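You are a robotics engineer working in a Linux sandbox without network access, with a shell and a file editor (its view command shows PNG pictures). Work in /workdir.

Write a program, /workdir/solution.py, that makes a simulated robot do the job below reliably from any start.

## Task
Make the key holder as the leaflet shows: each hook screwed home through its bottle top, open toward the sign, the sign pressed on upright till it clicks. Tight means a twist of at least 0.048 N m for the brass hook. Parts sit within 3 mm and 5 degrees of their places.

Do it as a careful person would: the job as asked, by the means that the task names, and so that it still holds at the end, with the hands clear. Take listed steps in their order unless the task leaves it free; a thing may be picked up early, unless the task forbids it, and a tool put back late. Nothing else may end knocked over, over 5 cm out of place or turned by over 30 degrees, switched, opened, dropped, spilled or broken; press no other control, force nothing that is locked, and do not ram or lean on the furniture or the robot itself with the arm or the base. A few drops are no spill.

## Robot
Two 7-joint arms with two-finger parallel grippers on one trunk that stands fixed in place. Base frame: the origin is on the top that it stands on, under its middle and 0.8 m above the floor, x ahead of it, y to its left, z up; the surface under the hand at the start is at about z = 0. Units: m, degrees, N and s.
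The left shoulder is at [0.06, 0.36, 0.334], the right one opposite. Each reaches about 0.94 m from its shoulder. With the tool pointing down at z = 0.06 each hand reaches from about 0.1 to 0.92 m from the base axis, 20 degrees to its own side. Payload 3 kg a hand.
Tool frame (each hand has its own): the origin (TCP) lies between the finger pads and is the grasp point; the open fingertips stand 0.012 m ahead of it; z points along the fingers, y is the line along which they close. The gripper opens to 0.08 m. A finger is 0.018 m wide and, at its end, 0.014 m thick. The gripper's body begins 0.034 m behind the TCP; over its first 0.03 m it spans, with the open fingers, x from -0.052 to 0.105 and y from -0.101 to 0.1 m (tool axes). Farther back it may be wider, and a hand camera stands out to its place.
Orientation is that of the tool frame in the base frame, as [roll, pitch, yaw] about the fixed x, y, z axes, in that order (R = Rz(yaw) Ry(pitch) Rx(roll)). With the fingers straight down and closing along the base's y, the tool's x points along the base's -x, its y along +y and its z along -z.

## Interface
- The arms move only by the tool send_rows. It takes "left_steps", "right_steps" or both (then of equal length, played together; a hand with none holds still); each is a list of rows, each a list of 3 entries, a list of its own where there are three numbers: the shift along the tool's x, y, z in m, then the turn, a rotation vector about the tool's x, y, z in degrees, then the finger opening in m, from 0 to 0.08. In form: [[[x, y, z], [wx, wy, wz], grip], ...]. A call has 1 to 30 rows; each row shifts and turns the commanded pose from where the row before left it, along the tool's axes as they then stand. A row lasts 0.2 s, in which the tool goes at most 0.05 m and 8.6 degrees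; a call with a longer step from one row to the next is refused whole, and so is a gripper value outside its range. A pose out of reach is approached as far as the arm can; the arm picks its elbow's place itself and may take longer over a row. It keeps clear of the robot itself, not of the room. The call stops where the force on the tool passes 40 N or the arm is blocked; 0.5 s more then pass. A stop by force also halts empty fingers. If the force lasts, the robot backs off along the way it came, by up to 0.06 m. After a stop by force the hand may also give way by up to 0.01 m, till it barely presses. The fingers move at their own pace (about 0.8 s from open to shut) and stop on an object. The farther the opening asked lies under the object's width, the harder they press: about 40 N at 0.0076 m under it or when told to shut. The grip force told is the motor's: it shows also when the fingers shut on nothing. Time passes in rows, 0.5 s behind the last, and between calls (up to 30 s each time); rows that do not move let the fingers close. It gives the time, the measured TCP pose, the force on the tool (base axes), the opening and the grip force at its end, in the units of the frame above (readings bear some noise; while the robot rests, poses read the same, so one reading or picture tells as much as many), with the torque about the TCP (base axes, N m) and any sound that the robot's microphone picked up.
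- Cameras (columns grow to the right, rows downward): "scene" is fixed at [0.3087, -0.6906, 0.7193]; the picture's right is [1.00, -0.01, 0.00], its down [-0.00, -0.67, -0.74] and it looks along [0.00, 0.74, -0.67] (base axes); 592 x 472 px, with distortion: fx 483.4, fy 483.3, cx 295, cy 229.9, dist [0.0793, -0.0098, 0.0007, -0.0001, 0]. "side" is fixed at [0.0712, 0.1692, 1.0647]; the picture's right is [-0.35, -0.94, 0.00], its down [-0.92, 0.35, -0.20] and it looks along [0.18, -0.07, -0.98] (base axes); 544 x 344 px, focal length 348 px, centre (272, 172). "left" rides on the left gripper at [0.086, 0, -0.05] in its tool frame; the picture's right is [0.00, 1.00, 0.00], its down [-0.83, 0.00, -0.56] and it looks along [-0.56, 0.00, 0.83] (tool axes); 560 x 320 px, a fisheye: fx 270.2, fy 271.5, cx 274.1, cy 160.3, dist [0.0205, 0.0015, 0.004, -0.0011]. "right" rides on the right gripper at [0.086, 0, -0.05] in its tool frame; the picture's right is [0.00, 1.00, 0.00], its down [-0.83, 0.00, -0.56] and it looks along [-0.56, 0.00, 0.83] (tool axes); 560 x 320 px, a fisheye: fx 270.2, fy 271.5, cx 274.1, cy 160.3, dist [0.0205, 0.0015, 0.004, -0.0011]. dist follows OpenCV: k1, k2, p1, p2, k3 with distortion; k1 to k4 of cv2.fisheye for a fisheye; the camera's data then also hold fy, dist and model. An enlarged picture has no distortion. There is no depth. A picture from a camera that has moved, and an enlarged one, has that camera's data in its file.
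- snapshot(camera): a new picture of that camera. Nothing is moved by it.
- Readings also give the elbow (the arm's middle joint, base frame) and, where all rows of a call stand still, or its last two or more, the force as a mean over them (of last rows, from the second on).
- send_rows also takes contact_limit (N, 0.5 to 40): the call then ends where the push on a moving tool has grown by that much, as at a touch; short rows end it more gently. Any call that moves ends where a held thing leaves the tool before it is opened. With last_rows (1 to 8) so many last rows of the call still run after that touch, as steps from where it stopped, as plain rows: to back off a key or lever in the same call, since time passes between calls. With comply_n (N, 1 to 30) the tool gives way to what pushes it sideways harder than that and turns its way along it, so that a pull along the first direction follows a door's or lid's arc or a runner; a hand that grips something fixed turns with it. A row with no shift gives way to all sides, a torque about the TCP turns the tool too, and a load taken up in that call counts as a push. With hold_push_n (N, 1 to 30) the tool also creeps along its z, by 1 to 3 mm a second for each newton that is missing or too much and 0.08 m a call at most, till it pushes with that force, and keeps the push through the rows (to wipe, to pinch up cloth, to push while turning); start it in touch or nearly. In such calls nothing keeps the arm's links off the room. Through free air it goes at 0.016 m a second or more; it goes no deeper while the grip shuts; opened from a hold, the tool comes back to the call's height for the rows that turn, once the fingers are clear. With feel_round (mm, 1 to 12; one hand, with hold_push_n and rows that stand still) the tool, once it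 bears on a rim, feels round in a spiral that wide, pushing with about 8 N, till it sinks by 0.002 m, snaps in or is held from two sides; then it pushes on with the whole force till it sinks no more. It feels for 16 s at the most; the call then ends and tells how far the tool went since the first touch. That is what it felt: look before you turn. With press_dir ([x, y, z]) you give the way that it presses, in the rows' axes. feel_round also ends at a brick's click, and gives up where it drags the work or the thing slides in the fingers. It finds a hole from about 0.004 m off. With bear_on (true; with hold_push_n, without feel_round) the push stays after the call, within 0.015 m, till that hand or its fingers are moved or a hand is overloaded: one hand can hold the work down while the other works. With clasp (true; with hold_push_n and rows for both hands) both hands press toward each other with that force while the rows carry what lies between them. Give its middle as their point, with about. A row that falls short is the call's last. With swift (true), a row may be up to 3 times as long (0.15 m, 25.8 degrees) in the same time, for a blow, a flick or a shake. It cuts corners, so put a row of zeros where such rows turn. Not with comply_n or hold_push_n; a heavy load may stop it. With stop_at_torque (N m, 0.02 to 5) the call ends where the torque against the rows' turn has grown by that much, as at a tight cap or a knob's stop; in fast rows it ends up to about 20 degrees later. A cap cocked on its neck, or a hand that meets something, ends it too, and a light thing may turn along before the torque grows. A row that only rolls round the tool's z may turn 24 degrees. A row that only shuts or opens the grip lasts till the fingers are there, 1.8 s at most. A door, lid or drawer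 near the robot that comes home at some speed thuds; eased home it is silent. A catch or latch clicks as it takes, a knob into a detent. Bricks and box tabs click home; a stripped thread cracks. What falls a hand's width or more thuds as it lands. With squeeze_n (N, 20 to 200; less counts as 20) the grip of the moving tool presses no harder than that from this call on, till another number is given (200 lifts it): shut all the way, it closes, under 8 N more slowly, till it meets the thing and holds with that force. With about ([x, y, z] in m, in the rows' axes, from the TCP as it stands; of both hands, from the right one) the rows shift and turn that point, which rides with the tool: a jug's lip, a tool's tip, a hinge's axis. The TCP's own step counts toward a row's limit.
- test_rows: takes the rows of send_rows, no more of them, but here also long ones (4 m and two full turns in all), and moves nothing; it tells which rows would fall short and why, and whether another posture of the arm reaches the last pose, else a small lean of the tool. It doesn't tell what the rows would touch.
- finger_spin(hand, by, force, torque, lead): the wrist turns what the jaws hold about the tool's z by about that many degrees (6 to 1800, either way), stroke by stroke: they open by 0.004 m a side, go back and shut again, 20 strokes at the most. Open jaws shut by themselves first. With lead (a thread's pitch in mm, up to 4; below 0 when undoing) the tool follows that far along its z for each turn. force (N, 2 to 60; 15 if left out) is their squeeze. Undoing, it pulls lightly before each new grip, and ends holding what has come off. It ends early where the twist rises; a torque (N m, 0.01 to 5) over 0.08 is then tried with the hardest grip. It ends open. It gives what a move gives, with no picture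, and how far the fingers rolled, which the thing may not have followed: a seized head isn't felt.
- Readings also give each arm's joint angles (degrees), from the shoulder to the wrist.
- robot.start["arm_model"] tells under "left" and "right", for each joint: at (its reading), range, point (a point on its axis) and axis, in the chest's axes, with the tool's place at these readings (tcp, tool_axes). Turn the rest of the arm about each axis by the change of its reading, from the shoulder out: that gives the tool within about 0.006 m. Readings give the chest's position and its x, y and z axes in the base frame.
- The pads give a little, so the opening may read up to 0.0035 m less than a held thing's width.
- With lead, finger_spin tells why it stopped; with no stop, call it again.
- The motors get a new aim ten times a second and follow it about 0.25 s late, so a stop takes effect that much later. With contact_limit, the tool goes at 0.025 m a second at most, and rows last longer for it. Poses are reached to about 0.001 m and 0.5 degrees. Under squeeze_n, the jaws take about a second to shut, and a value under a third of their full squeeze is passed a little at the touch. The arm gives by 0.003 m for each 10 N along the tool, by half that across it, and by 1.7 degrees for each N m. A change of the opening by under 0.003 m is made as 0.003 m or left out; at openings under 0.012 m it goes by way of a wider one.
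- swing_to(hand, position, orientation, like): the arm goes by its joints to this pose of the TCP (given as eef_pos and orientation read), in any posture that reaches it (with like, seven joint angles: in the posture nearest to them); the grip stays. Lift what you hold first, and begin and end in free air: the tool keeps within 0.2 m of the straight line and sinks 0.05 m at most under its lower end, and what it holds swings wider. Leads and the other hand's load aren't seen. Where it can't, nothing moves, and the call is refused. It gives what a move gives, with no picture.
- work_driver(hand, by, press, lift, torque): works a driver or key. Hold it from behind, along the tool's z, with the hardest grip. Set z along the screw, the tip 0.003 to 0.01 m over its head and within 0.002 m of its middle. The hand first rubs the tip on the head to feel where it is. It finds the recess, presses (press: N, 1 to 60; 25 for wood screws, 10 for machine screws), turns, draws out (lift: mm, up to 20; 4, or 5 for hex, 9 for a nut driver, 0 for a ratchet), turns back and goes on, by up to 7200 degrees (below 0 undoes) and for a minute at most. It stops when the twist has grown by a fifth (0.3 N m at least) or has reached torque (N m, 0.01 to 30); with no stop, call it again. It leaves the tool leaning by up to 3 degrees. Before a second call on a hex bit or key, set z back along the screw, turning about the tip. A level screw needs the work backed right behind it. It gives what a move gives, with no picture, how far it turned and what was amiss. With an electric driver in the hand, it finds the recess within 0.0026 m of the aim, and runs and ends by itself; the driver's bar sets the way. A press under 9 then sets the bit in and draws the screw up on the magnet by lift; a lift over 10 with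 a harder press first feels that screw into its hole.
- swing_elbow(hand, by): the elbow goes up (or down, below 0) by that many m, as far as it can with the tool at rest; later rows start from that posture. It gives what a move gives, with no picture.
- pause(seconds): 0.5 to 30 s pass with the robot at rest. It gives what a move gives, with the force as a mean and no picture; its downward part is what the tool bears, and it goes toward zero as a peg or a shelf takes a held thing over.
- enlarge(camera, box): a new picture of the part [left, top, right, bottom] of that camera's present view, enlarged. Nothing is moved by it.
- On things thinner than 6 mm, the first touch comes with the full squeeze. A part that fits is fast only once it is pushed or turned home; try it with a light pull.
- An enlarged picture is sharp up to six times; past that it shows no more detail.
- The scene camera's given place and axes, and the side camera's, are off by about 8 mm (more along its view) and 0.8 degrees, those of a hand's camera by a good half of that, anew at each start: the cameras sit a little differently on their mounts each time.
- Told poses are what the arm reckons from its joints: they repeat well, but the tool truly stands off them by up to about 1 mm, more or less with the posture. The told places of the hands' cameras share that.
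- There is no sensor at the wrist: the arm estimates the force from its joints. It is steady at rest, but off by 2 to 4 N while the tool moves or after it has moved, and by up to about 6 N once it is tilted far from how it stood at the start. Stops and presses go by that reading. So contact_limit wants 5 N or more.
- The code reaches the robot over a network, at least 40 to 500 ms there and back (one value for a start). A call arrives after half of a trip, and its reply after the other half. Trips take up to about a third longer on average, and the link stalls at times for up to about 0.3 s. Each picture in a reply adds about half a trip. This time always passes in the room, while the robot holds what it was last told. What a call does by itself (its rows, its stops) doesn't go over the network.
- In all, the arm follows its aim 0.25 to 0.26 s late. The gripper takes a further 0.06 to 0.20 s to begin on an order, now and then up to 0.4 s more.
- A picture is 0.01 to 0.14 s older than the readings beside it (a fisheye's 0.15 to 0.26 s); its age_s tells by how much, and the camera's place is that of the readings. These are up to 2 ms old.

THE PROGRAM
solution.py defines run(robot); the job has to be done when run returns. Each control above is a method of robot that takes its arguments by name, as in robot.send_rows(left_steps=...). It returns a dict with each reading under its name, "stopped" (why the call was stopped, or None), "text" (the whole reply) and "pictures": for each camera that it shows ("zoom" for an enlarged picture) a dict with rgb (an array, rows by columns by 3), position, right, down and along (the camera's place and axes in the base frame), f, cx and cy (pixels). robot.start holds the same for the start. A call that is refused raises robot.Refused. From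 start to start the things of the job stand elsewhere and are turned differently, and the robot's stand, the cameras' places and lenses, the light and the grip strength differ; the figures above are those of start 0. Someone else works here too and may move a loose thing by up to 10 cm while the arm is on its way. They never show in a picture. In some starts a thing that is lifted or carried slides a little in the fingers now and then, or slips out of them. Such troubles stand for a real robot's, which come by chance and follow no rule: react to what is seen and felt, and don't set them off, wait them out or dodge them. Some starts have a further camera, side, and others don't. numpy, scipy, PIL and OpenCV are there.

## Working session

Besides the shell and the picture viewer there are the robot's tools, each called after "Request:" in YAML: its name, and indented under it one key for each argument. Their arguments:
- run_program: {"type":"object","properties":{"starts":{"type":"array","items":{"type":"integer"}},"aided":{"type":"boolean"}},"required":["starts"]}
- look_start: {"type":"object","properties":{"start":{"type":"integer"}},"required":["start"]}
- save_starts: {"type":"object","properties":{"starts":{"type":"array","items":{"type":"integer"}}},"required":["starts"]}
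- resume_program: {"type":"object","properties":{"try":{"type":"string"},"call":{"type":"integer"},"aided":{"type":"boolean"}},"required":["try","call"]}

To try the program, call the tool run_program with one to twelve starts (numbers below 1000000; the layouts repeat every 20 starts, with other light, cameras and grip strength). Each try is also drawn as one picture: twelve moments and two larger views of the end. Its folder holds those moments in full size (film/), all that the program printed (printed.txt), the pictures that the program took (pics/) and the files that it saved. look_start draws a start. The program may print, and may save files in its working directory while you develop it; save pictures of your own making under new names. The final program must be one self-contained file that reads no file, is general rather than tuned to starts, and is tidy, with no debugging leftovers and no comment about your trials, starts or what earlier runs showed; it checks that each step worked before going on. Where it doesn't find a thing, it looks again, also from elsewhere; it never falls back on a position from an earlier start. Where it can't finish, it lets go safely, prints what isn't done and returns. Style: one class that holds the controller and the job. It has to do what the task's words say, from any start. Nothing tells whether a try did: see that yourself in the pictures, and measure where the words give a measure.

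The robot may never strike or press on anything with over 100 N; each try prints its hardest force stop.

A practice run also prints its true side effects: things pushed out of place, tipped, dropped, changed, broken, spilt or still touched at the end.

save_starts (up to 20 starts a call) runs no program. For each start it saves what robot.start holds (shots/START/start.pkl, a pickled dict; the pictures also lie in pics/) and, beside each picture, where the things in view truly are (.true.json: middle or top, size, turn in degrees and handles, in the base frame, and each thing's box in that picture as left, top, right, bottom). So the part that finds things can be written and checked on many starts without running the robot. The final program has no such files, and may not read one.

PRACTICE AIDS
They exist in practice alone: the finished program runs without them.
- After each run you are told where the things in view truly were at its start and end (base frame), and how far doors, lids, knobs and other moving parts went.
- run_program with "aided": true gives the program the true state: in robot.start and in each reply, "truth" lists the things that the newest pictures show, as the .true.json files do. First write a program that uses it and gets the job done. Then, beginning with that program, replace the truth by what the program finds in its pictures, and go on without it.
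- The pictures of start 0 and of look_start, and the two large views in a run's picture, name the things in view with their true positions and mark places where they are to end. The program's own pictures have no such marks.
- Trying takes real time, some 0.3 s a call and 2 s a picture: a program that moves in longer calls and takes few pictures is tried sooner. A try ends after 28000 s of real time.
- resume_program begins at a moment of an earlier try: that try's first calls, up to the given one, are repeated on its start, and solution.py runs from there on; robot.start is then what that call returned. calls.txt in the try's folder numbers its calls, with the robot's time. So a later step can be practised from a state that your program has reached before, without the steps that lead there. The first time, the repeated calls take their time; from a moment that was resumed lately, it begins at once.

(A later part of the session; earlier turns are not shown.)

```bash
cd /workdir; python3 dev/tools.py; wc -l solution.py; awk 'length>120' solution.py | wc -l; cp solution.py tmp/solution_057_clean.py; diff tmp/solution_054_clean.py solution.py
```

```text
1795 solution.py
0
85a86
> DIPS = np.array([(x, y, 0) for x, y in ((0, 0), (-1.3, 0), (1.3, 0), (0, -1.3), (0, 1.3))]) * MM
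1459a1461
>         """The point of a top's face that lies over the pilot hole, told by the near part of the seat's rim."""
1464c1466,1471
<         return self.carry(top, TOP_HEIGHT * UP)
---
>         guess = self.pose((*top[:2, 3], self.seat(colour)[2, 3]))
>         rim = self.closed(self.ring(SEAT_RADIUS, PLAQUE[5] - SEAT_FLOOR))
>         toward = (picture['eye'] - guess)[:2, 3]
>         near = rim[rim.mean(1)[:, :2] @ toward > 0.3 * SEAT_RADIUS * np.linalg.norm(toward)]
>         seat, share = self.fit(picture, guess, lambda pose: near, (1, 1, 0.05, 0.05, 0.05, 0.01), (1.3, 0.9, 0.6, 0.4))
>         return self.carry(seat if share > 0.7 else top, TOP_HEIGHT * UP)
1472a1480,1491
>     def dip_hook(self, goal):
>         """Lowers the held hook till the hand is at a goal. Tells whether it went in so far, and came to bear there.
> 
>         A tip that catches beside the hole under a top is tried a little to each side without leaving the top.
>         """
>         for aside, height in zip(DIPS, (0.024, *[0.0095] * len(DIPS))):
>             self.settle_at(self.pose(aside + height * UP) @ goal)
>             short = self.feel_to(self.pose(aside - 0.005 * UP) @ goal, 0.002, enough=0.007)
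>             if not 0.008 <= short < 0.016:
>                 break
>         return 0 < short < 0.008
> 
1485,1487c1504
<             self.settle_at(self.raised(goal, 0.024))
<             short = self.feel_to(self.raised(goal, -0.005), 0.002, enough=0.007)
<             if 0 < short < 0.008:
---
>             if self.dip_hook(goal):
```

```bash
cd /workdir; sed -n 1,520p solution.py
```

```text
"""Makes the key holder: tops into their seats, the sign onto its pegs, the hooks screwed home.

Poses are 4 x 4 matrices, lengths are metres and angles degrees. The plaque's frame lies on the
table under its middle, with x toward the hook rack and y toward the red seat.
"""
import re

import cv2
import numpy as np
from scipy.optimize import least_squares
from scipy.spatial.transform import Rotation

MM = 0.001
UP = np.array([0.0, 0.0, 1.0])

# The arms: side of the trunk, and the turn that the last joint allows, counted from straight out.
SIDE, OTHER = {'left': 1, 'right': -1}, {'left': 'right', 'right': 'left'}
WRIST_RANGE = {'left': (-29, 299), 'right': (61, 389)}
WRIST_BACK, WRIST_ASIDE = 0.207, 0.088
ARM_SPAN = (0.2, 0.705)
UPRIGHT_RADIUS = 0.091
PARK_OUT, PARK_ASIDE, PARK_HEIGHT = 0.37, 0.24, 0.38
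FINGERTIP = 0.012
GAP = 0.038
GOES, IN_A_ROW = 12, 4
LEANS = (0, 15, -15, 30, -30, 40, 50)
FINE_LEANS = LEANS + (-37, -22, -7, 7, 22, 35, 43, 46, 48, 52, 54, 57)

# Solids as (x from, x to, y from, y to, z from, z to): the hand in the tool's frame, ...
HAND = [(-0.022, 0.022, -0.102, 0.102, -0.11, -0.034), (-0.032, 0.032, -0.06, 0.06, -0.11, -0.06),
        (-0.052, -0.026, -0.016, 0.016, -0.081, -0.046), (0.068, 0.095, -0.022, 0.022, -0.085, -0.049),
        (0.032, 0.106, -0.022, 0.022, -0.095, -0.06)]
FOREARM = (-0.06, 0.06, -0.06, 0.06, -0.30, -0.12)
# ... in the plaque's frame the board with what is fixed on it ...
BOARD = (-0.11, 0.18, -0.35, 0.35, 0.0, 0.009)
PLAQUE = (-0.055, 0.055, -0.19, 0.19, 0.009, 0.027)
RACK = (0.115, 0.145, -0.19, 0.19, 0.009, 0.032)
FITTINGS = [(-0.069, 0.069, -0.115, 0.115, 0.009, 0.018), (-0.034, 0.034, -0.205, 0.205, 0.009, 0.018),
            (0.154, 0.175, -0.3, 0.3, 0.009, 0.033), (0.028, 0.036, 0.036, 0.044, 0.027, 0.035),
            (0.028, 0.036, -0.044, -0.036, 0.027, 0.035), RACK]
# ... and the room left to the things on either side of the board, and to the leaflet that leans behind it.
KEEP_OUT = [(0.09, 0.7, -1.0, -0.455, 0.0, 0.23), (-0.11, 0.09, -1.0, -0.48, 0.0, 0.035),
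            (-0.085, 0.025, -0.48, -0.417, 0.0, 0.022), (-0.095, 0.7, 0.433, 1.0, 0.0, 0.032)]
LEAFLET, LEAFLET_X, LEAFLET_LEAN = (0.0, 0.3, -0.25, 0.5, -0.1, 0.315), 0.215, 28
# The part of the table in which loose parts are looked for: its middle's x and its size.
WATCHED_X, WATCHED = 0.025, np.array([0.48, 0.94])

# The leaflet's order of the tops, with each one's hue, the leeway of that hue and its least saturation.
TOPS = {'red': (0, 11, 0.25), 'orange': (22, 7, 0.4), 'yellow': (56, 15, 0.2),
        'green': (126, 19, 0.18), 'blue': (224, 20, 0.15)}
TEAL, BRASS, WOOD = (178, 16, 0.25), (46, 12, 0.5), (30, 14, 0.2)
SEAT_X, SEAT_PITCH, SEAT_FLOOR, SEAT_RADIUS, PILOT_RADIUS = -0.022, 0.075, 0.023, 0.016, 0.0019
TOP_RADIUS, TOP_HEIGHT, TOP_HOLE, TOP_GRIP = 0.015, 0.012, 0.0025, 0.0173
TOP_PROFILE = [(0.0149, 0.0), (0.0147, 0.011), (0.01455, 0.0116), (0.0137, 0.012)]

SIGN = (-0.06, 0.06, -0.015, 0.015, 0.0, 0.014)
SIGN_X, SIGN_GRIP = 0.032, 0.016
# How it can lie, flat or over an edge of the board: its height, and its tilts about its length and its width.
SIGN_LIES = [(0.009, 0, 0), (0.0, 0, 0), (0.006, 22, 0), (0.006, -22, 0), (0.009, 0, 9), (0.009, 0, -9)]
PEG_Y = 0.04
PEG_PROFILE = [(0.004, 0.0), (0.004, 0.006), (0.00275, 0.008)]
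LETTERS = [np.array(outline) * MM for outline in (
    [(-20.5, 10.3), (-20.5, -10.2), (-16.4, -10.2), (-16.4, -0.6), (-14.3, -10.2), (-10.2, -10.2), (-12.8, 0.9),
     (-10.5, 10.3), (-14.6, 10.3), (-16.4, 2.4), (-16.4, 10.3)],
    [(-9.3, 10.3), (-9.3, -10.2), (-0.9, -10.2), (-0.9, -6.2), (-5.2, -6.2), (-5.2, -1.5), (-1.3, -1.5), (-1.3, 2.4),
     (-5.2, 2.4), (-5.2, 6.3), (-1.1, 6.3), (-1.1, 10.3)],
    [(-0.2, 10.3), (2.9, -3.3), (2.9, -10.2), (6.7, -10.2), (6.7, -3.3), (9.9, 10.3), (5.9, 10.3), (4.8, 3.6),
     (3.7, 10.3)],
    [(15.4, 10.5), (12.8, 10.0), (11.4, 8.8), (10.6, 6.8), (10.7, 4.0), (11.7, 1.6), (15.9, -2.8), (16.5, -4.3),
     (16.4, -6.2), (15.5, -6.9), (14.5, -6.1), (14.5, -2.6), (10.6, -2.6), (10.7, -6.0), (11.3, -8.3), (13.0, -9.9),
     (15.7, -10.5), (18.3, -9.9), (19.7, -8.5), (20.5, -5.9), (20.5, -2.8), (19.4, -0.2), (15.2, 4.1), (14.4, 5.9),
     (15.3, 7.0), (16.3, 6.3), (16.4, 4.4), (20.4, 4.4), (20.2, 6.9), (19.4, 8.8), (17.8, 10.1)])]

# A hook, from the top of its loop down, with x the way that it is open.
RACK_X, HOOK_RACKED, HOOK_SET, HOOK_HOME = 0.13, 0.108, 0.113, 0.11
HOOK_LOOP = (-0.025, 0.025, -0.005, 0.005, -0.046, 0.002)
HOOK_SHANK = (-0.005, 0.005, -0.005, 0.005, -0.096, -0.046)
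WIRE_RADIUS, HOOK_TIP = 0.00165, np.array([0.0, 0.0, -0.0968])
WIRE = np.array([(x, 0, z) for x, z in (
    (21.5, -31), (22.6, -20.5), (20.1, -12.5), (14.5, -5), (5.3, -1), (-4.2, -0.5), (-13.2, -4.2), (-19.7, -11),
    (-22.7, -20), (-22.5, -29), (-18.2, -37.7), (-3.5, -49.7), (0, -55.7), (0, -73))]) * MM
COLLAR_PROFILE = [(0.00165, -0.073), (0.0048, -0.0752), (0.0048, -0.076)]
THREAD_PROFILE = [(0.00175, -0.085), (0.00175, -0.0928), (0.0001, -0.0968)]
NUDGES = np.array([(x, y, 0) for x, y in (
    (0, 0), (0, 0), (1.5, 0), (-1.5, 0), (0, 1.5), (0, -1.5), (3, 0), (-3, 0))]) * MM
DIPS = np.array([(x, y, 0) for x, y in ((0, 0), (-1.3, 0), (1.3, 0), (0, -1.3), (0, 1.3))]) * MM
HALF_TURNS, PAST_HOME, CLEAR_OF_LOOP, HOOK_GAP = 12, 8, 0.06, 0.02
HANDING_OVER = (0.38, 0.0, 0.26)


class KeyHolder:
    """The controller of the two arms and their cameras, and the job that is done with them."""

    def __init__(self, robot):
        self.robot = robot
        self.reading = dict(robot.start)
        chest = np.array(robot.start['chest position'])
        self.shoulder = {hand: chest + robot.start['arm_model'][hand]['point'][0] for hand in SIDE}
        self.uprights = np.array([chest[:2] - (0.03, 0)] + [shoulder[:2] for shoulder in self.shoulder.values()])
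        self.bulk = np.vstack([self.filled(solid, 0.04) for solid in HAND + [FOREARM]])
        self.aim = {hand: self.measured(hand) for hand in SIDE}
        self.opening = dict.fromkeys(SIDE, 0.08)
        self.lens = {hand: robot.start['pictures'][hand] for hand in SIDE}
        self.mount = {hand: self.between(self.aim[hand], self.told_camera(self.lens[hand])) for hand in SIDE}
        self.mount_error = {hand: np.eye(4) for hand in SIDE}
        self.hand = None
        self.held, self.held_aside = None, None
        self.plaque = None
        self.parts = {}
        self.done = set()
        self.vain_views, self.refusals, self.blocked_grasps = [], [], []
        self.clicked = self.cramped = False

    # ---- Geometry ----

    @staticmethod
    def pose(shift=(0, 0, 0), turn=(0, 0, 0)):
        pose = np.eye(4)
        pose[:3, :3] = Rotation.from_rotvec(np.array(turn, float), degrees=True).as_matrix()
        pose[:3, 3] = shift
        return pose

    @staticmethod
    def turn_of(pose):
        return Rotation.from_matrix(pose[:3, :3]).as_rotvec(degrees=True)

    @staticmethod
    def between(start, end):
        return np.linalg.inv(start) @ end

    @staticmethod
    def carry(pose, points):
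        return np.asarray(points, float) @ pose[:3, :3].T + pose[:3, 3]

    @staticmethod
    def tilt_of(pose):
        return np.degrees(np.arccos(min(1.0, abs(pose[2, 2]))))

    @staticmethod
    def heading_of(pose):
        return np.degrees(np.arctan2(pose[1, 0], pose[0, 0]))

    @staticmethod
    def wrapped(angle, middle=0.0):
        return (angle - middle + 180) % 360 - 180 + middle

    @staticmethod
    def ring(radius, height=0.0, count=48):
        angles = np.arange(count) * 2 * np.pi / count
        return np.c_[radius * np.cos(angles), radius * np.sin(angles), np.full(count, height)]

    @staticmethod
    def filled(solid, spacing):
        spans = [np.linspace(low, high, int(np.ceil((high - low) / spacing)) + 1)
                 for low, high in np.reshape(solid, (3, 2))]
        return np.stack(np.meshgrid(*spans), -1).reshape(-1, 3)

    @staticmethod
    def combinations(*choices):
        return np.stack(np.meshgrid(*choices), -1).reshape(-1, len(choices)).astype(float)

    def close(self, pose, other, distance, angle):
        step = self.between(pose, other)
        return np.linalg.norm(step[:3, 3]) < distance and np.linalg.norm(self.turn_of(step)) < angle

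    def raised(self, pose, height):
        return self.pose(height * UP) @ pose

    def backed(self, tool, distance):
        return tool @ self.pose((0, 0, -distance))

    def downward(self, point, heading, lean=0.0):
        """The tool pointing down at a point, its camera toward a heading, leant about its closing line."""
        return self.pose(point, heading * UP) @ self.pose(turn=(180, 0, 0)) @ self.pose(turn=(0, lean, 0))

    @staticmethod
    def swing(axis, onto=UP):
        """The shortest turn that takes the direction onto to the direction axis."""
        hinge = np.cross(onto, axis)
        sine = np.linalg.norm(hinge)
        return hinge / max(sine, 1e-9) * np.degrees(np.arctan2(sine, onto @ axis))

    # ---- Reach and room ----

    def wrist(self, hand, tool):
        """How far the wrist is from the shoulder, and the last joint's turn, for a pose of the tool."""
        along = tool[:3, 2]
        flange = tool[:3, 3] - WRIST_BACK * along - self.shoulder[hand]
        outward = flange - (flange @ along) * along
        outward /= np.linalg.norm(outward)
        turn = np.degrees(np.arctan2(-tool[:3, 0] @ np.cross(along, outward), tool[:3, 0] @ outward))
        return np.linalg.norm(flange - WRIST_ASIDE * outward), self.wrapped(turn, np.mean(WRIST_RANGE[hand]))

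    def elbow_room(self, hand, tool):
        """How freely the hand moves near the robot itself: zero where it can go no nearer, one where it is free."""
        aside = np.linalg.norm(self.carry(tool, self.bulk)[:, None, :2] - self.uprights, axis=2).min()
        return min((aside - UPRIGHT_RADIUS) / 0.02, (self.wrist(hand, tool)[0] - ARM_SPAN[0]) / 0.07)

    def strain(self, hand, tool):
        """Zero for a pose in easy reach, one at the edge of the arm's range, infinite beyond it."""
        span, turn = self.wrist(hand, tool)
        low, high = WRIST_RANGE[hand]
        spare = min(self.elbow_room(hand, tool), (ARM_SPAN[1] - span) / 0.035, (min(turn - low, high - turn) - 5) / 35)
        return max(0.0, 1 - spare) if spare >= 0 else np.inf

    def obstacles(self, but=None):
        """All that stands in the way, as frame, solid and the rounding of its upright edges."""
        found = [(np.eye(4), (-1, 2, -2, 2, -1, 0.28 if self.plaque is None else 0.0), 0.0)]
        if self.plaque is not None:
            found += [(self.plaque, solid, 0.0) for solid in [BOARD, PLAQUE] + FITTINGS + KEEP_OUT]
            found.append((self.plaque @ self.pose((LEAFLET_X, 0, 0), (0, LEAFLET_LEAN, 0)), LEAFLET, 0.0))
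        if self.held_aside:
            found += [(self.aim[OTHER[self.hand]], solid, 0.0) for solid in HAND + [FOREARM]]
        for name, pose in self.parts.items():
            if name != but and not (self.held and self.held[0] == name):
                found += [(pose, solid, rounding) for solid, rounding in self.shape(name)]
        frames = np.linalg.inv(np.array([frame for frame, _, _ in found]))
        solids = np.array([solid for _, solid, _ in found]).reshape(-1, 3, 2)
        frames[:, :3, 3] -= solids.mean(2)
        return frames, np.diff(solids)[..., 0] / 2, np.array([rounding for _, _, rounding in found])

    @staticmethod
    def shape(name):
        if name in TOPS:
            return [((-TOP_RADIUS, TOP_RADIUS, -TOP_RADIUS, TOP_RADIUS, 0.0, TOP_HEIGHT), TOP_RADIUS)]
        return [(SIGN, 0.0)] if name == 'sign' else [(HOOK_LOOP, 0.0), (HOOK_SHANK, 0.0)]

    def body(self, opening, load=None):
        """Points that fill the hand, and the part that it holds, in the tool's frame."""
        half = opening / 2
        finger = np.vstack([self.filled((-0.009, 0.009, half, half + 0.0145, -0.004, FINGERTIP), 0.006),
                            self.filled((-0.01, 0.01, half + 0.006, half + 0.027, -0.034, -0.014), 0.011)])
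        points = [finger, finger * (1, -1, 1), self.filled(FOREARM, 0.04)]
        points += [self.filled(solid, 0.015) for solid in HAND]
        if load:
            points += [self.carry(load[1], self.filled(solid, 0.012)) for solid, _ in self.shape(load[0])]
        return np.vstack(points)

    @staticmethod
    def room(pose, points, obstacles):
        """The least distance from points, given in a pose's frame, to the obstacles."""
        frames, halves, roundings = obstacles
        placed = frames @ pose
        beyond = np.abs(points @ placed[:, :3, :3].transpose(0, 2, 1) + placed[:, None, :3, 3]) - halves[:, None]
        flat = np.maximum(beyond[..., :2] + roundings[:, None, None], 0)
        aside = np.maximum(np.hypot(flat[..., 0], flat[..., 1]) - roundings[:, None], 0)
        return np.hypot(aside, np.maximum(beyond[..., 2], 0)).min()

    # ---- Motion ----

    def measured(self, hand):
        pose = self.pose(self.reading[hand + '_eef_pos'])
        pose[:3, :3] = Rotation.from_euler('xyz', self.reading[hand + '_orientation'], degrees=True).as_matrix()
        return pose

    def width(self):
        return self.reading[self.hand + '_width']

    def rows(self, poses):
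        steps = [self.between(start, end) for start, end in zip([self.aim[self.hand]] + poses, poses)]
        return [[step[:3, 3].tolist(), self.turn_of(step).tolist(), self.opening[self.hand]] for step in steps]

    def send(self, rows, **options):
        """Plays rows on the working hand. Tells whether a stop that the options ask for ended them."""
        hand = self.hand
        reply = self.robot.send_rows(**{hand + '_steps': rows}, **options)
        self.reading.update(reply)
        self.clicked |= any(sound in str(reply.get('heard')) for sound in ('snap', 'click'))
        for shift, turn, _ in rows:
            self.aim[hand] = self.aim[hand] @ self.pose(shift, turn)
        short = 'out of reach' in reply['text'] and not self.close(self.aim[hand], self.measured(hand), 0.004, 3)
        self.cramped = short or 'blocked' in str(reply['stopped'])
        if reply['stopped'] or short:
            self.aim[hand] = self.measured(hand)
        if self.held and self.width() < self.held[2] / 2:
            name, self.held = self.held[0], None
            if name in self.loose():
                del self.parts[name]
            raise RuntimeError(f'the {self.title(name)} left the fingers')
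        if short or (reply['stopped'] and not {'contact_limit', 'stop_at_torque'} & set(options)):
            raise RuntimeError(reply['stopped'] or 'a pose was out of reach')
        return bool(reply['stopped'])

    def follow(self, poses, **options):
        rows = self.rows(poses)
        return any(self.send(rows[first:first + 30], **options) for first in range(0, len(rows), 30))

    def line(self, start, end, pace=0.04):
        shift, turn = end[:3, 3] - start[:3, 3], self.turn_of(self.between(start, end))
        count = max(1, int(np.ceil(max(np.linalg.norm(shift) / pace, np.linalg.norm(turn) / 8.4))))
        return [self.pose(shift * share) @ start @ self.pose(turn=turn * share)
                for share in np.arange(1, count + 1) / count]

    def move(self, goal, pace=0.04, rest=0, **options):
        return self.follow(self.line(self.aim[self.hand], goal, pace) + [goal] * rest, **options)

    def settle_at(self, goal):
        """Goes to a near pose and takes out what the arm is left off it by."""
        self.move(goal, 0.02, rest=2)
        self.aim[self.hand] = self.measured(self.hand)
        if np.linalg.norm((self.aim[self.hand] - goal)[:3, 3]) > 0.3 * MM:
            self.move(goal, rest=1)

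    def feel_to(self, goal, pace, enough=0.0):
        """Moves toward a goal till the tool meets something, or is near enough. Returns how far short it is left.

        The force that the arm reckons can mimic a touch, so a touch counts only if a second go gets no farther.
        """
        short = np.inf
        while self.move(goal, pace, contact_limit=8):
            before, short = short, np.linalg.norm((self.aim[self.hand] - goal)[:3, 3])
            if short <= enough or before - short < 0.8 * MM:
                return short
        return 0.0

    def set_opening(self, opening, **options):
        self.opening[self.hand] = opening
        self.send([[[0, 0, 0], [0, 0, 0], opening]], **options)

    def sweep(self, start, goal):
        """Poses from start to goal that turn the wrist the way that it can go."""
        ends = []
        for tool in (start, goal):
            lean = self.swing(-tool[:3, 2])
            out = tool[:3, 3] - WRIST_BACK * tool[:3, 2] - self.shoulder[self.hand]
            heading = self.wrapped(self.heading_of(self.pose(turn=-lean) @ tool),
                                   np.degrees(np.arctan2(out[1], out[0])) + self.wrist(self.hand, tool)[1])
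            ends.append(np.r_[tool[:3, 3], lean, heading])
        change = ends[1] - ends[0]
        count = max(1, int(np.ceil(max(np.linalg.norm(change[:3]) / 0.038, np.linalg.norm(change[3:]) / 8))))
        return [self.pose(state[:3], state[3:6]) @ self.downward((0, 0, 0), state[6])
                for state in np.linspace(ends[0], ends[1], count + 1)]

    def arched(self, poses, direction, free):
        """The poses, each shifted in a direction till it is free, and then as far as makes them one arch."""
        needs = [next((shift for shift in np.arange(0, 0.4, 0.01) if free(self.pose(shift * direction) @ pose)), 0.0)
                 for pose in poses]
        arch = np.array(needs)
        for first in range(len(needs)):
            for last in range(first + 2, len(needs)):
                chord = np.linspace(needs[first], needs[last], last - first + 1)
                arch[first:last + 1] = np.maximum(arch[first:last + 1], chord)
        return [self.pose(shift * direction) @ pose for pose, shift in zip(poses, arch)]

    def route(self, goal):
        """Poses to the goal that bow out from the robot and arch over all obstacles."""
        hand, start = self.hand, self.aim[self.hand]
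        points, obstacles = self.body(max(self.width(), self.opening[hand]), self.held), self.obstacles()
        poses = self.sweep(start, goal)
        if len(poses) > 2:
            bowed = self.arched(poses, np.array([1.0, 0, 0]), lambda pose: self.elbow_room(hand, pose) > 0.6)
            poses = [start] + bowed[1:-1] + [goal]
        poses = self.arched(poses, UP, lambda pose: self.room(pose, points, obstacles) > 0.016)
        rise, fall = poses[0][2, 3] > start[2, 3] + MM, poses[-1][2, 3] > goal[2, 3] + MM
        poses = [start] + poses[:1] * 2 * int(rise) + poses[1:] + [poses[-1], goal] * int(fall)
        return [pose for before, after in zip(poses, poses[1:]) for pose in self.line(before, after, 0.048)]

    def reaches(self, poses, leeway=3):
        """Asks the robot whether the working hand can follow these poses; a few of the first may fall short."""
        poses = poses[::-1][::len(poses) // 28 + 1][::-1]
        text = self.robot.test_rows(**{self.hand + '_steps': self.rows(poses)})['text']
        short = re.search(r'fall short: row (?:\d+, )*(\d+)', text)
        return short is None or int(short[1]) <= min(leeway, len(poses) - 4)

    def ease_out(self):
        """Frees a hand that has come to the edge of the arm's range, by a short move up and away from that edge."""
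        hand, start, self.cramped = self.hand, self.aim[self.hand], False
        points, obstacles, ways = self.body(self.width(), self.held), self.obstacles(), []
        for shift in (-0.06 * start[:3, 2], *self.ring(0.02, 0.055, 8), *self.ring(0.05, 0.035, 8)):
            poses = self.line(start, self.pose(shift) @ start, 0.01)
            room = min(self.room(pose, points, obstacles) for pose in poses)
            ways.append((min(self.strain(hand, poses[-1]), 2) + 3 * max(0.0, 1 - room / 0.003), poses))
        for _, poses in sorted(ways, key=lambda way: way[0]):
            if self.reaches(poses, leeway=0):
                self.follow(poses, contact_limit=10)
                break

    def travel(self, goal, opening=None):
        if opening is not None:
            self.opening[self.hand] = opening
        self.follow(self.route(goal) + [goal] * 2)
        self.aim[self.hand] = self.measured(self.hand)

    def park(self):
        if self.hand:
            place = self.shoulder[self.hand] + (PARK_OUT, PARK_ASIDE * SIDE[self.hand], 0)
            self.travel(self.downward((*place[:2], PARK_HEIGHT), 180))
            self.hand = None
        return True

    def use(self, hand):
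        """Makes this the working hand; the other one waits out of its way."""
        if self.hand != hand:
            self.park()
            self.hand = hand

    def switch_to(self, hand):
        """Makes this the working hand while the other one stays where it is, with what it holds."""
        self.hand, self.held, self.held_aside = hand, self.held_aside, self.held

    def first_in_reach(self, options):
        """Of (cost, hand, poses to pass, ...) the cheapest that the robot says it can follow.

        A refusal counts against that hand's options at that place, and most against those that end in a like pose.
        """
        costs, hands = np.array([option[0] for option in options], float), np.array([option[1] for option in options])
        ends = np.reshape([option[2][-1] for option in options], (-1, 4, 4))

        def doubt(hand, refused):
            there = (hands == hand) & (np.linalg.norm((ends - refused)[:, :3, 3], axis=1) < 0.13)
            return there * (0.1 + np.maximum(0, 0.4 - np.linalg.norm(ends - refused, axis=(1, 2))))

        costs += sum(doubt(*refusal) for refusal in self.refusals)
        for _ in range(70):
            if not np.isfinite(costs).any():
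                break
            best = np.argmin(costs + 0.4 * (hands != self.hand))
            _, hand, poses = options[best][:3]
            self.use(hand)
            if self.reaches(self.route(poses[0]) + list(poses[1:])):
                return options[best]
            self.refusals.append((hand, poses[-1]))
            costs += doubt(hand, poses[-1])
            costs[best] = np.inf
        return None

    # ---- Cameras ----

    @staticmethod
    def told_camera(picture):
        pose = np.eye(4)
        pose[:3, :3] = Rotation.from_matrix(np.c_[picture['right'], picture['down'], picture['along']]).as_matrix()
        pose[:3, 3] = picture['position']
        return pose

    def project(self, picture, points):
        x, y, z = np.moveaxis(self.carry(np.linalg.inv(picture['eye']), points), -1, 0)
        if picture.get('model') == 'fisheye':
            aside = np.maximum(np.hypot(x, y), 1e-9)
            angle = np.arctan2(aside, z)
            scale = angle * (1 + sum(k * angle ** (2 * n + 2) for n, k in enumerate(picture['dist']))) / aside
        else:
            scale = 1 / np.maximum(z, 1e-3)
        return np.stack([picture['cx'] + picture['f'] * scale * x,
                         picture['cy'] + picture.get('fy', picture['f']) * scale * y], -1)

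    @staticmethod
    def sight(picture, pixel):
        """The direction in which a pixel of an enlarged picture looks."""
        ray = picture['eye'][:3, :3] @ (pixel[0] - picture['cx'], pixel[1] - picture['cy'], picture['f'])
        return ray / np.linalg.norm(ray)

    def at_height(self, picture, pixel, height):
        eye, ray = picture['eye'][:3, 3], self.sight(picture, pixel)
        return eye + ray * (height - eye[2]) / ray[2]

    @staticmethod
    def pixels_per_metre(picture, point):
        return picture['f'] / np.linalg.norm(point - picture['eye'][:3, 3])

    @staticmethod
    def sample(image, pixels):
        pixels = np.asarray(pixels, np.float32)
        return cv2.remap(image, pixels[..., 0], pixels[..., 1], cv2.INTER_LINEAR)

    def photo(self, points=None):
        """A picture of the working hand's camera: all its view, or the part round some points, enlarged."""
        hand = self.hand
        if points is None:
            reply = self.robot.snapshot(camera=hand)
            picture = reply['pictures'][hand]
        else:
            eye = self.measured(hand) @ self.mount[hand] @ self.mount_error[hand]
            pixels = self.project({**self.lens[hand], 'eye': eye}, points)
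            limit = np.array(self.lens[hand]['rgb'].shape[1::-1]) - 1
            side = np.clip(np.ptp(pixels, axis=0).max(), 70, limit.min())
            corner = np.clip((pixels.min(0) + pixels.max(0) - side) / 2, 0, limit - side)
            reply = self.robot.enlarge(camera=hand, box=[int(edge) for edge in (*corner, *(corner + side))])
            picture = reply['pictures']['zoom']
        self.reading.update(reply)
        return {**picture, 'eye': self.told_camera(picture) @ self.mount_error[hand], 'tool': self.measured(hand)}

    def viewpoint(self, hand, target, distance, heading, lean):
        """The pose of the tool from which its camera looks straight at a target."""
        tool = self.downward((0, 0, 0), heading, lean)
        tool[:3, 3] = target - self.carry(tool @ self.mount[hand], (0, 0, distance))
        return tool

    def plan_view(self, picture, frame, size, step):
        """What a picture shows of a frame's xy plane, true to scale, and the place of each of its cells."""
        xs, ys = (np.arange(-round(side / 2 / step), round(side / 2 / step) + 1) * step for side in size)
        places = self.carry(frame, np.stack([*np.meshgrid(xs, ys), np.zeros((len(ys), len(xs)))], -1))
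        shrink = self.pixels_per_metre(picture, frame[:3, 3]) * step
        image = cv2.GaussianBlur(picture['rgb'], (0, 0), shrink / 2) if shrink > 1.5 else picture['rgb']
        return self.sample(image, self.project(picture, places)), places

    def likeness(self, rgb, tint, leniency=0.0):
        """From 0 to 1, how well each pixel has a colour."""
        hue, leeway, least = tint
        hsv = cv2.cvtColor(rgb.astype(np.float32) / 255, cv2.COLOR_RGB2HSV)
        leeway = leeway * (1 + leniency) * (0.6 + 0.8 * hsv[..., 1])
        return (np.clip(1.5 - np.abs(self.wrapped(hsv[..., 0] - hue)) / leeway, 0, 1)
                * np.clip((hsv[..., 1] - least * (1 - leniency / 2)) / 0.15 + 0.5, 0, 1)
                * np.clip(hsv[..., 2] / 0.05 - 1, 0, 1)).astype(np.float32)

    @staticmethod
    def contrast(picture):
        """The picture in colours in which shading counts less than a change of hue."""
        lab = cv2.cvtColor(picture['rgb'].astype(np.float32) / 255, cv2.COLOR_RGB2Lab)
        return lab * np.float32((0.6, 1, 1))

    def find_hole(self, picture, point, radius, leeway, tint):
        """The pixel of a hole with the tint all round it, within leeway of where a point shows. Else None."""
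        scale = self.pixels_per_metre(picture, point)
        zoom = 4 / (radius * scale)
        half = int(leeway * scale * zoom) + 10
        steps = np.arange(-half, half + 1) / zoom
        pixels = self.project(picture, point) + np.stack(np.meshgrid(steps, steps), -1)
        image = cv2.GaussianBlur(picture['rgb'], (0, 0), 0.5 / zoom) if zoom < 0.7 else picture['rgb']
        patch = self.sample(image, pixels).astype(np.float32)
```

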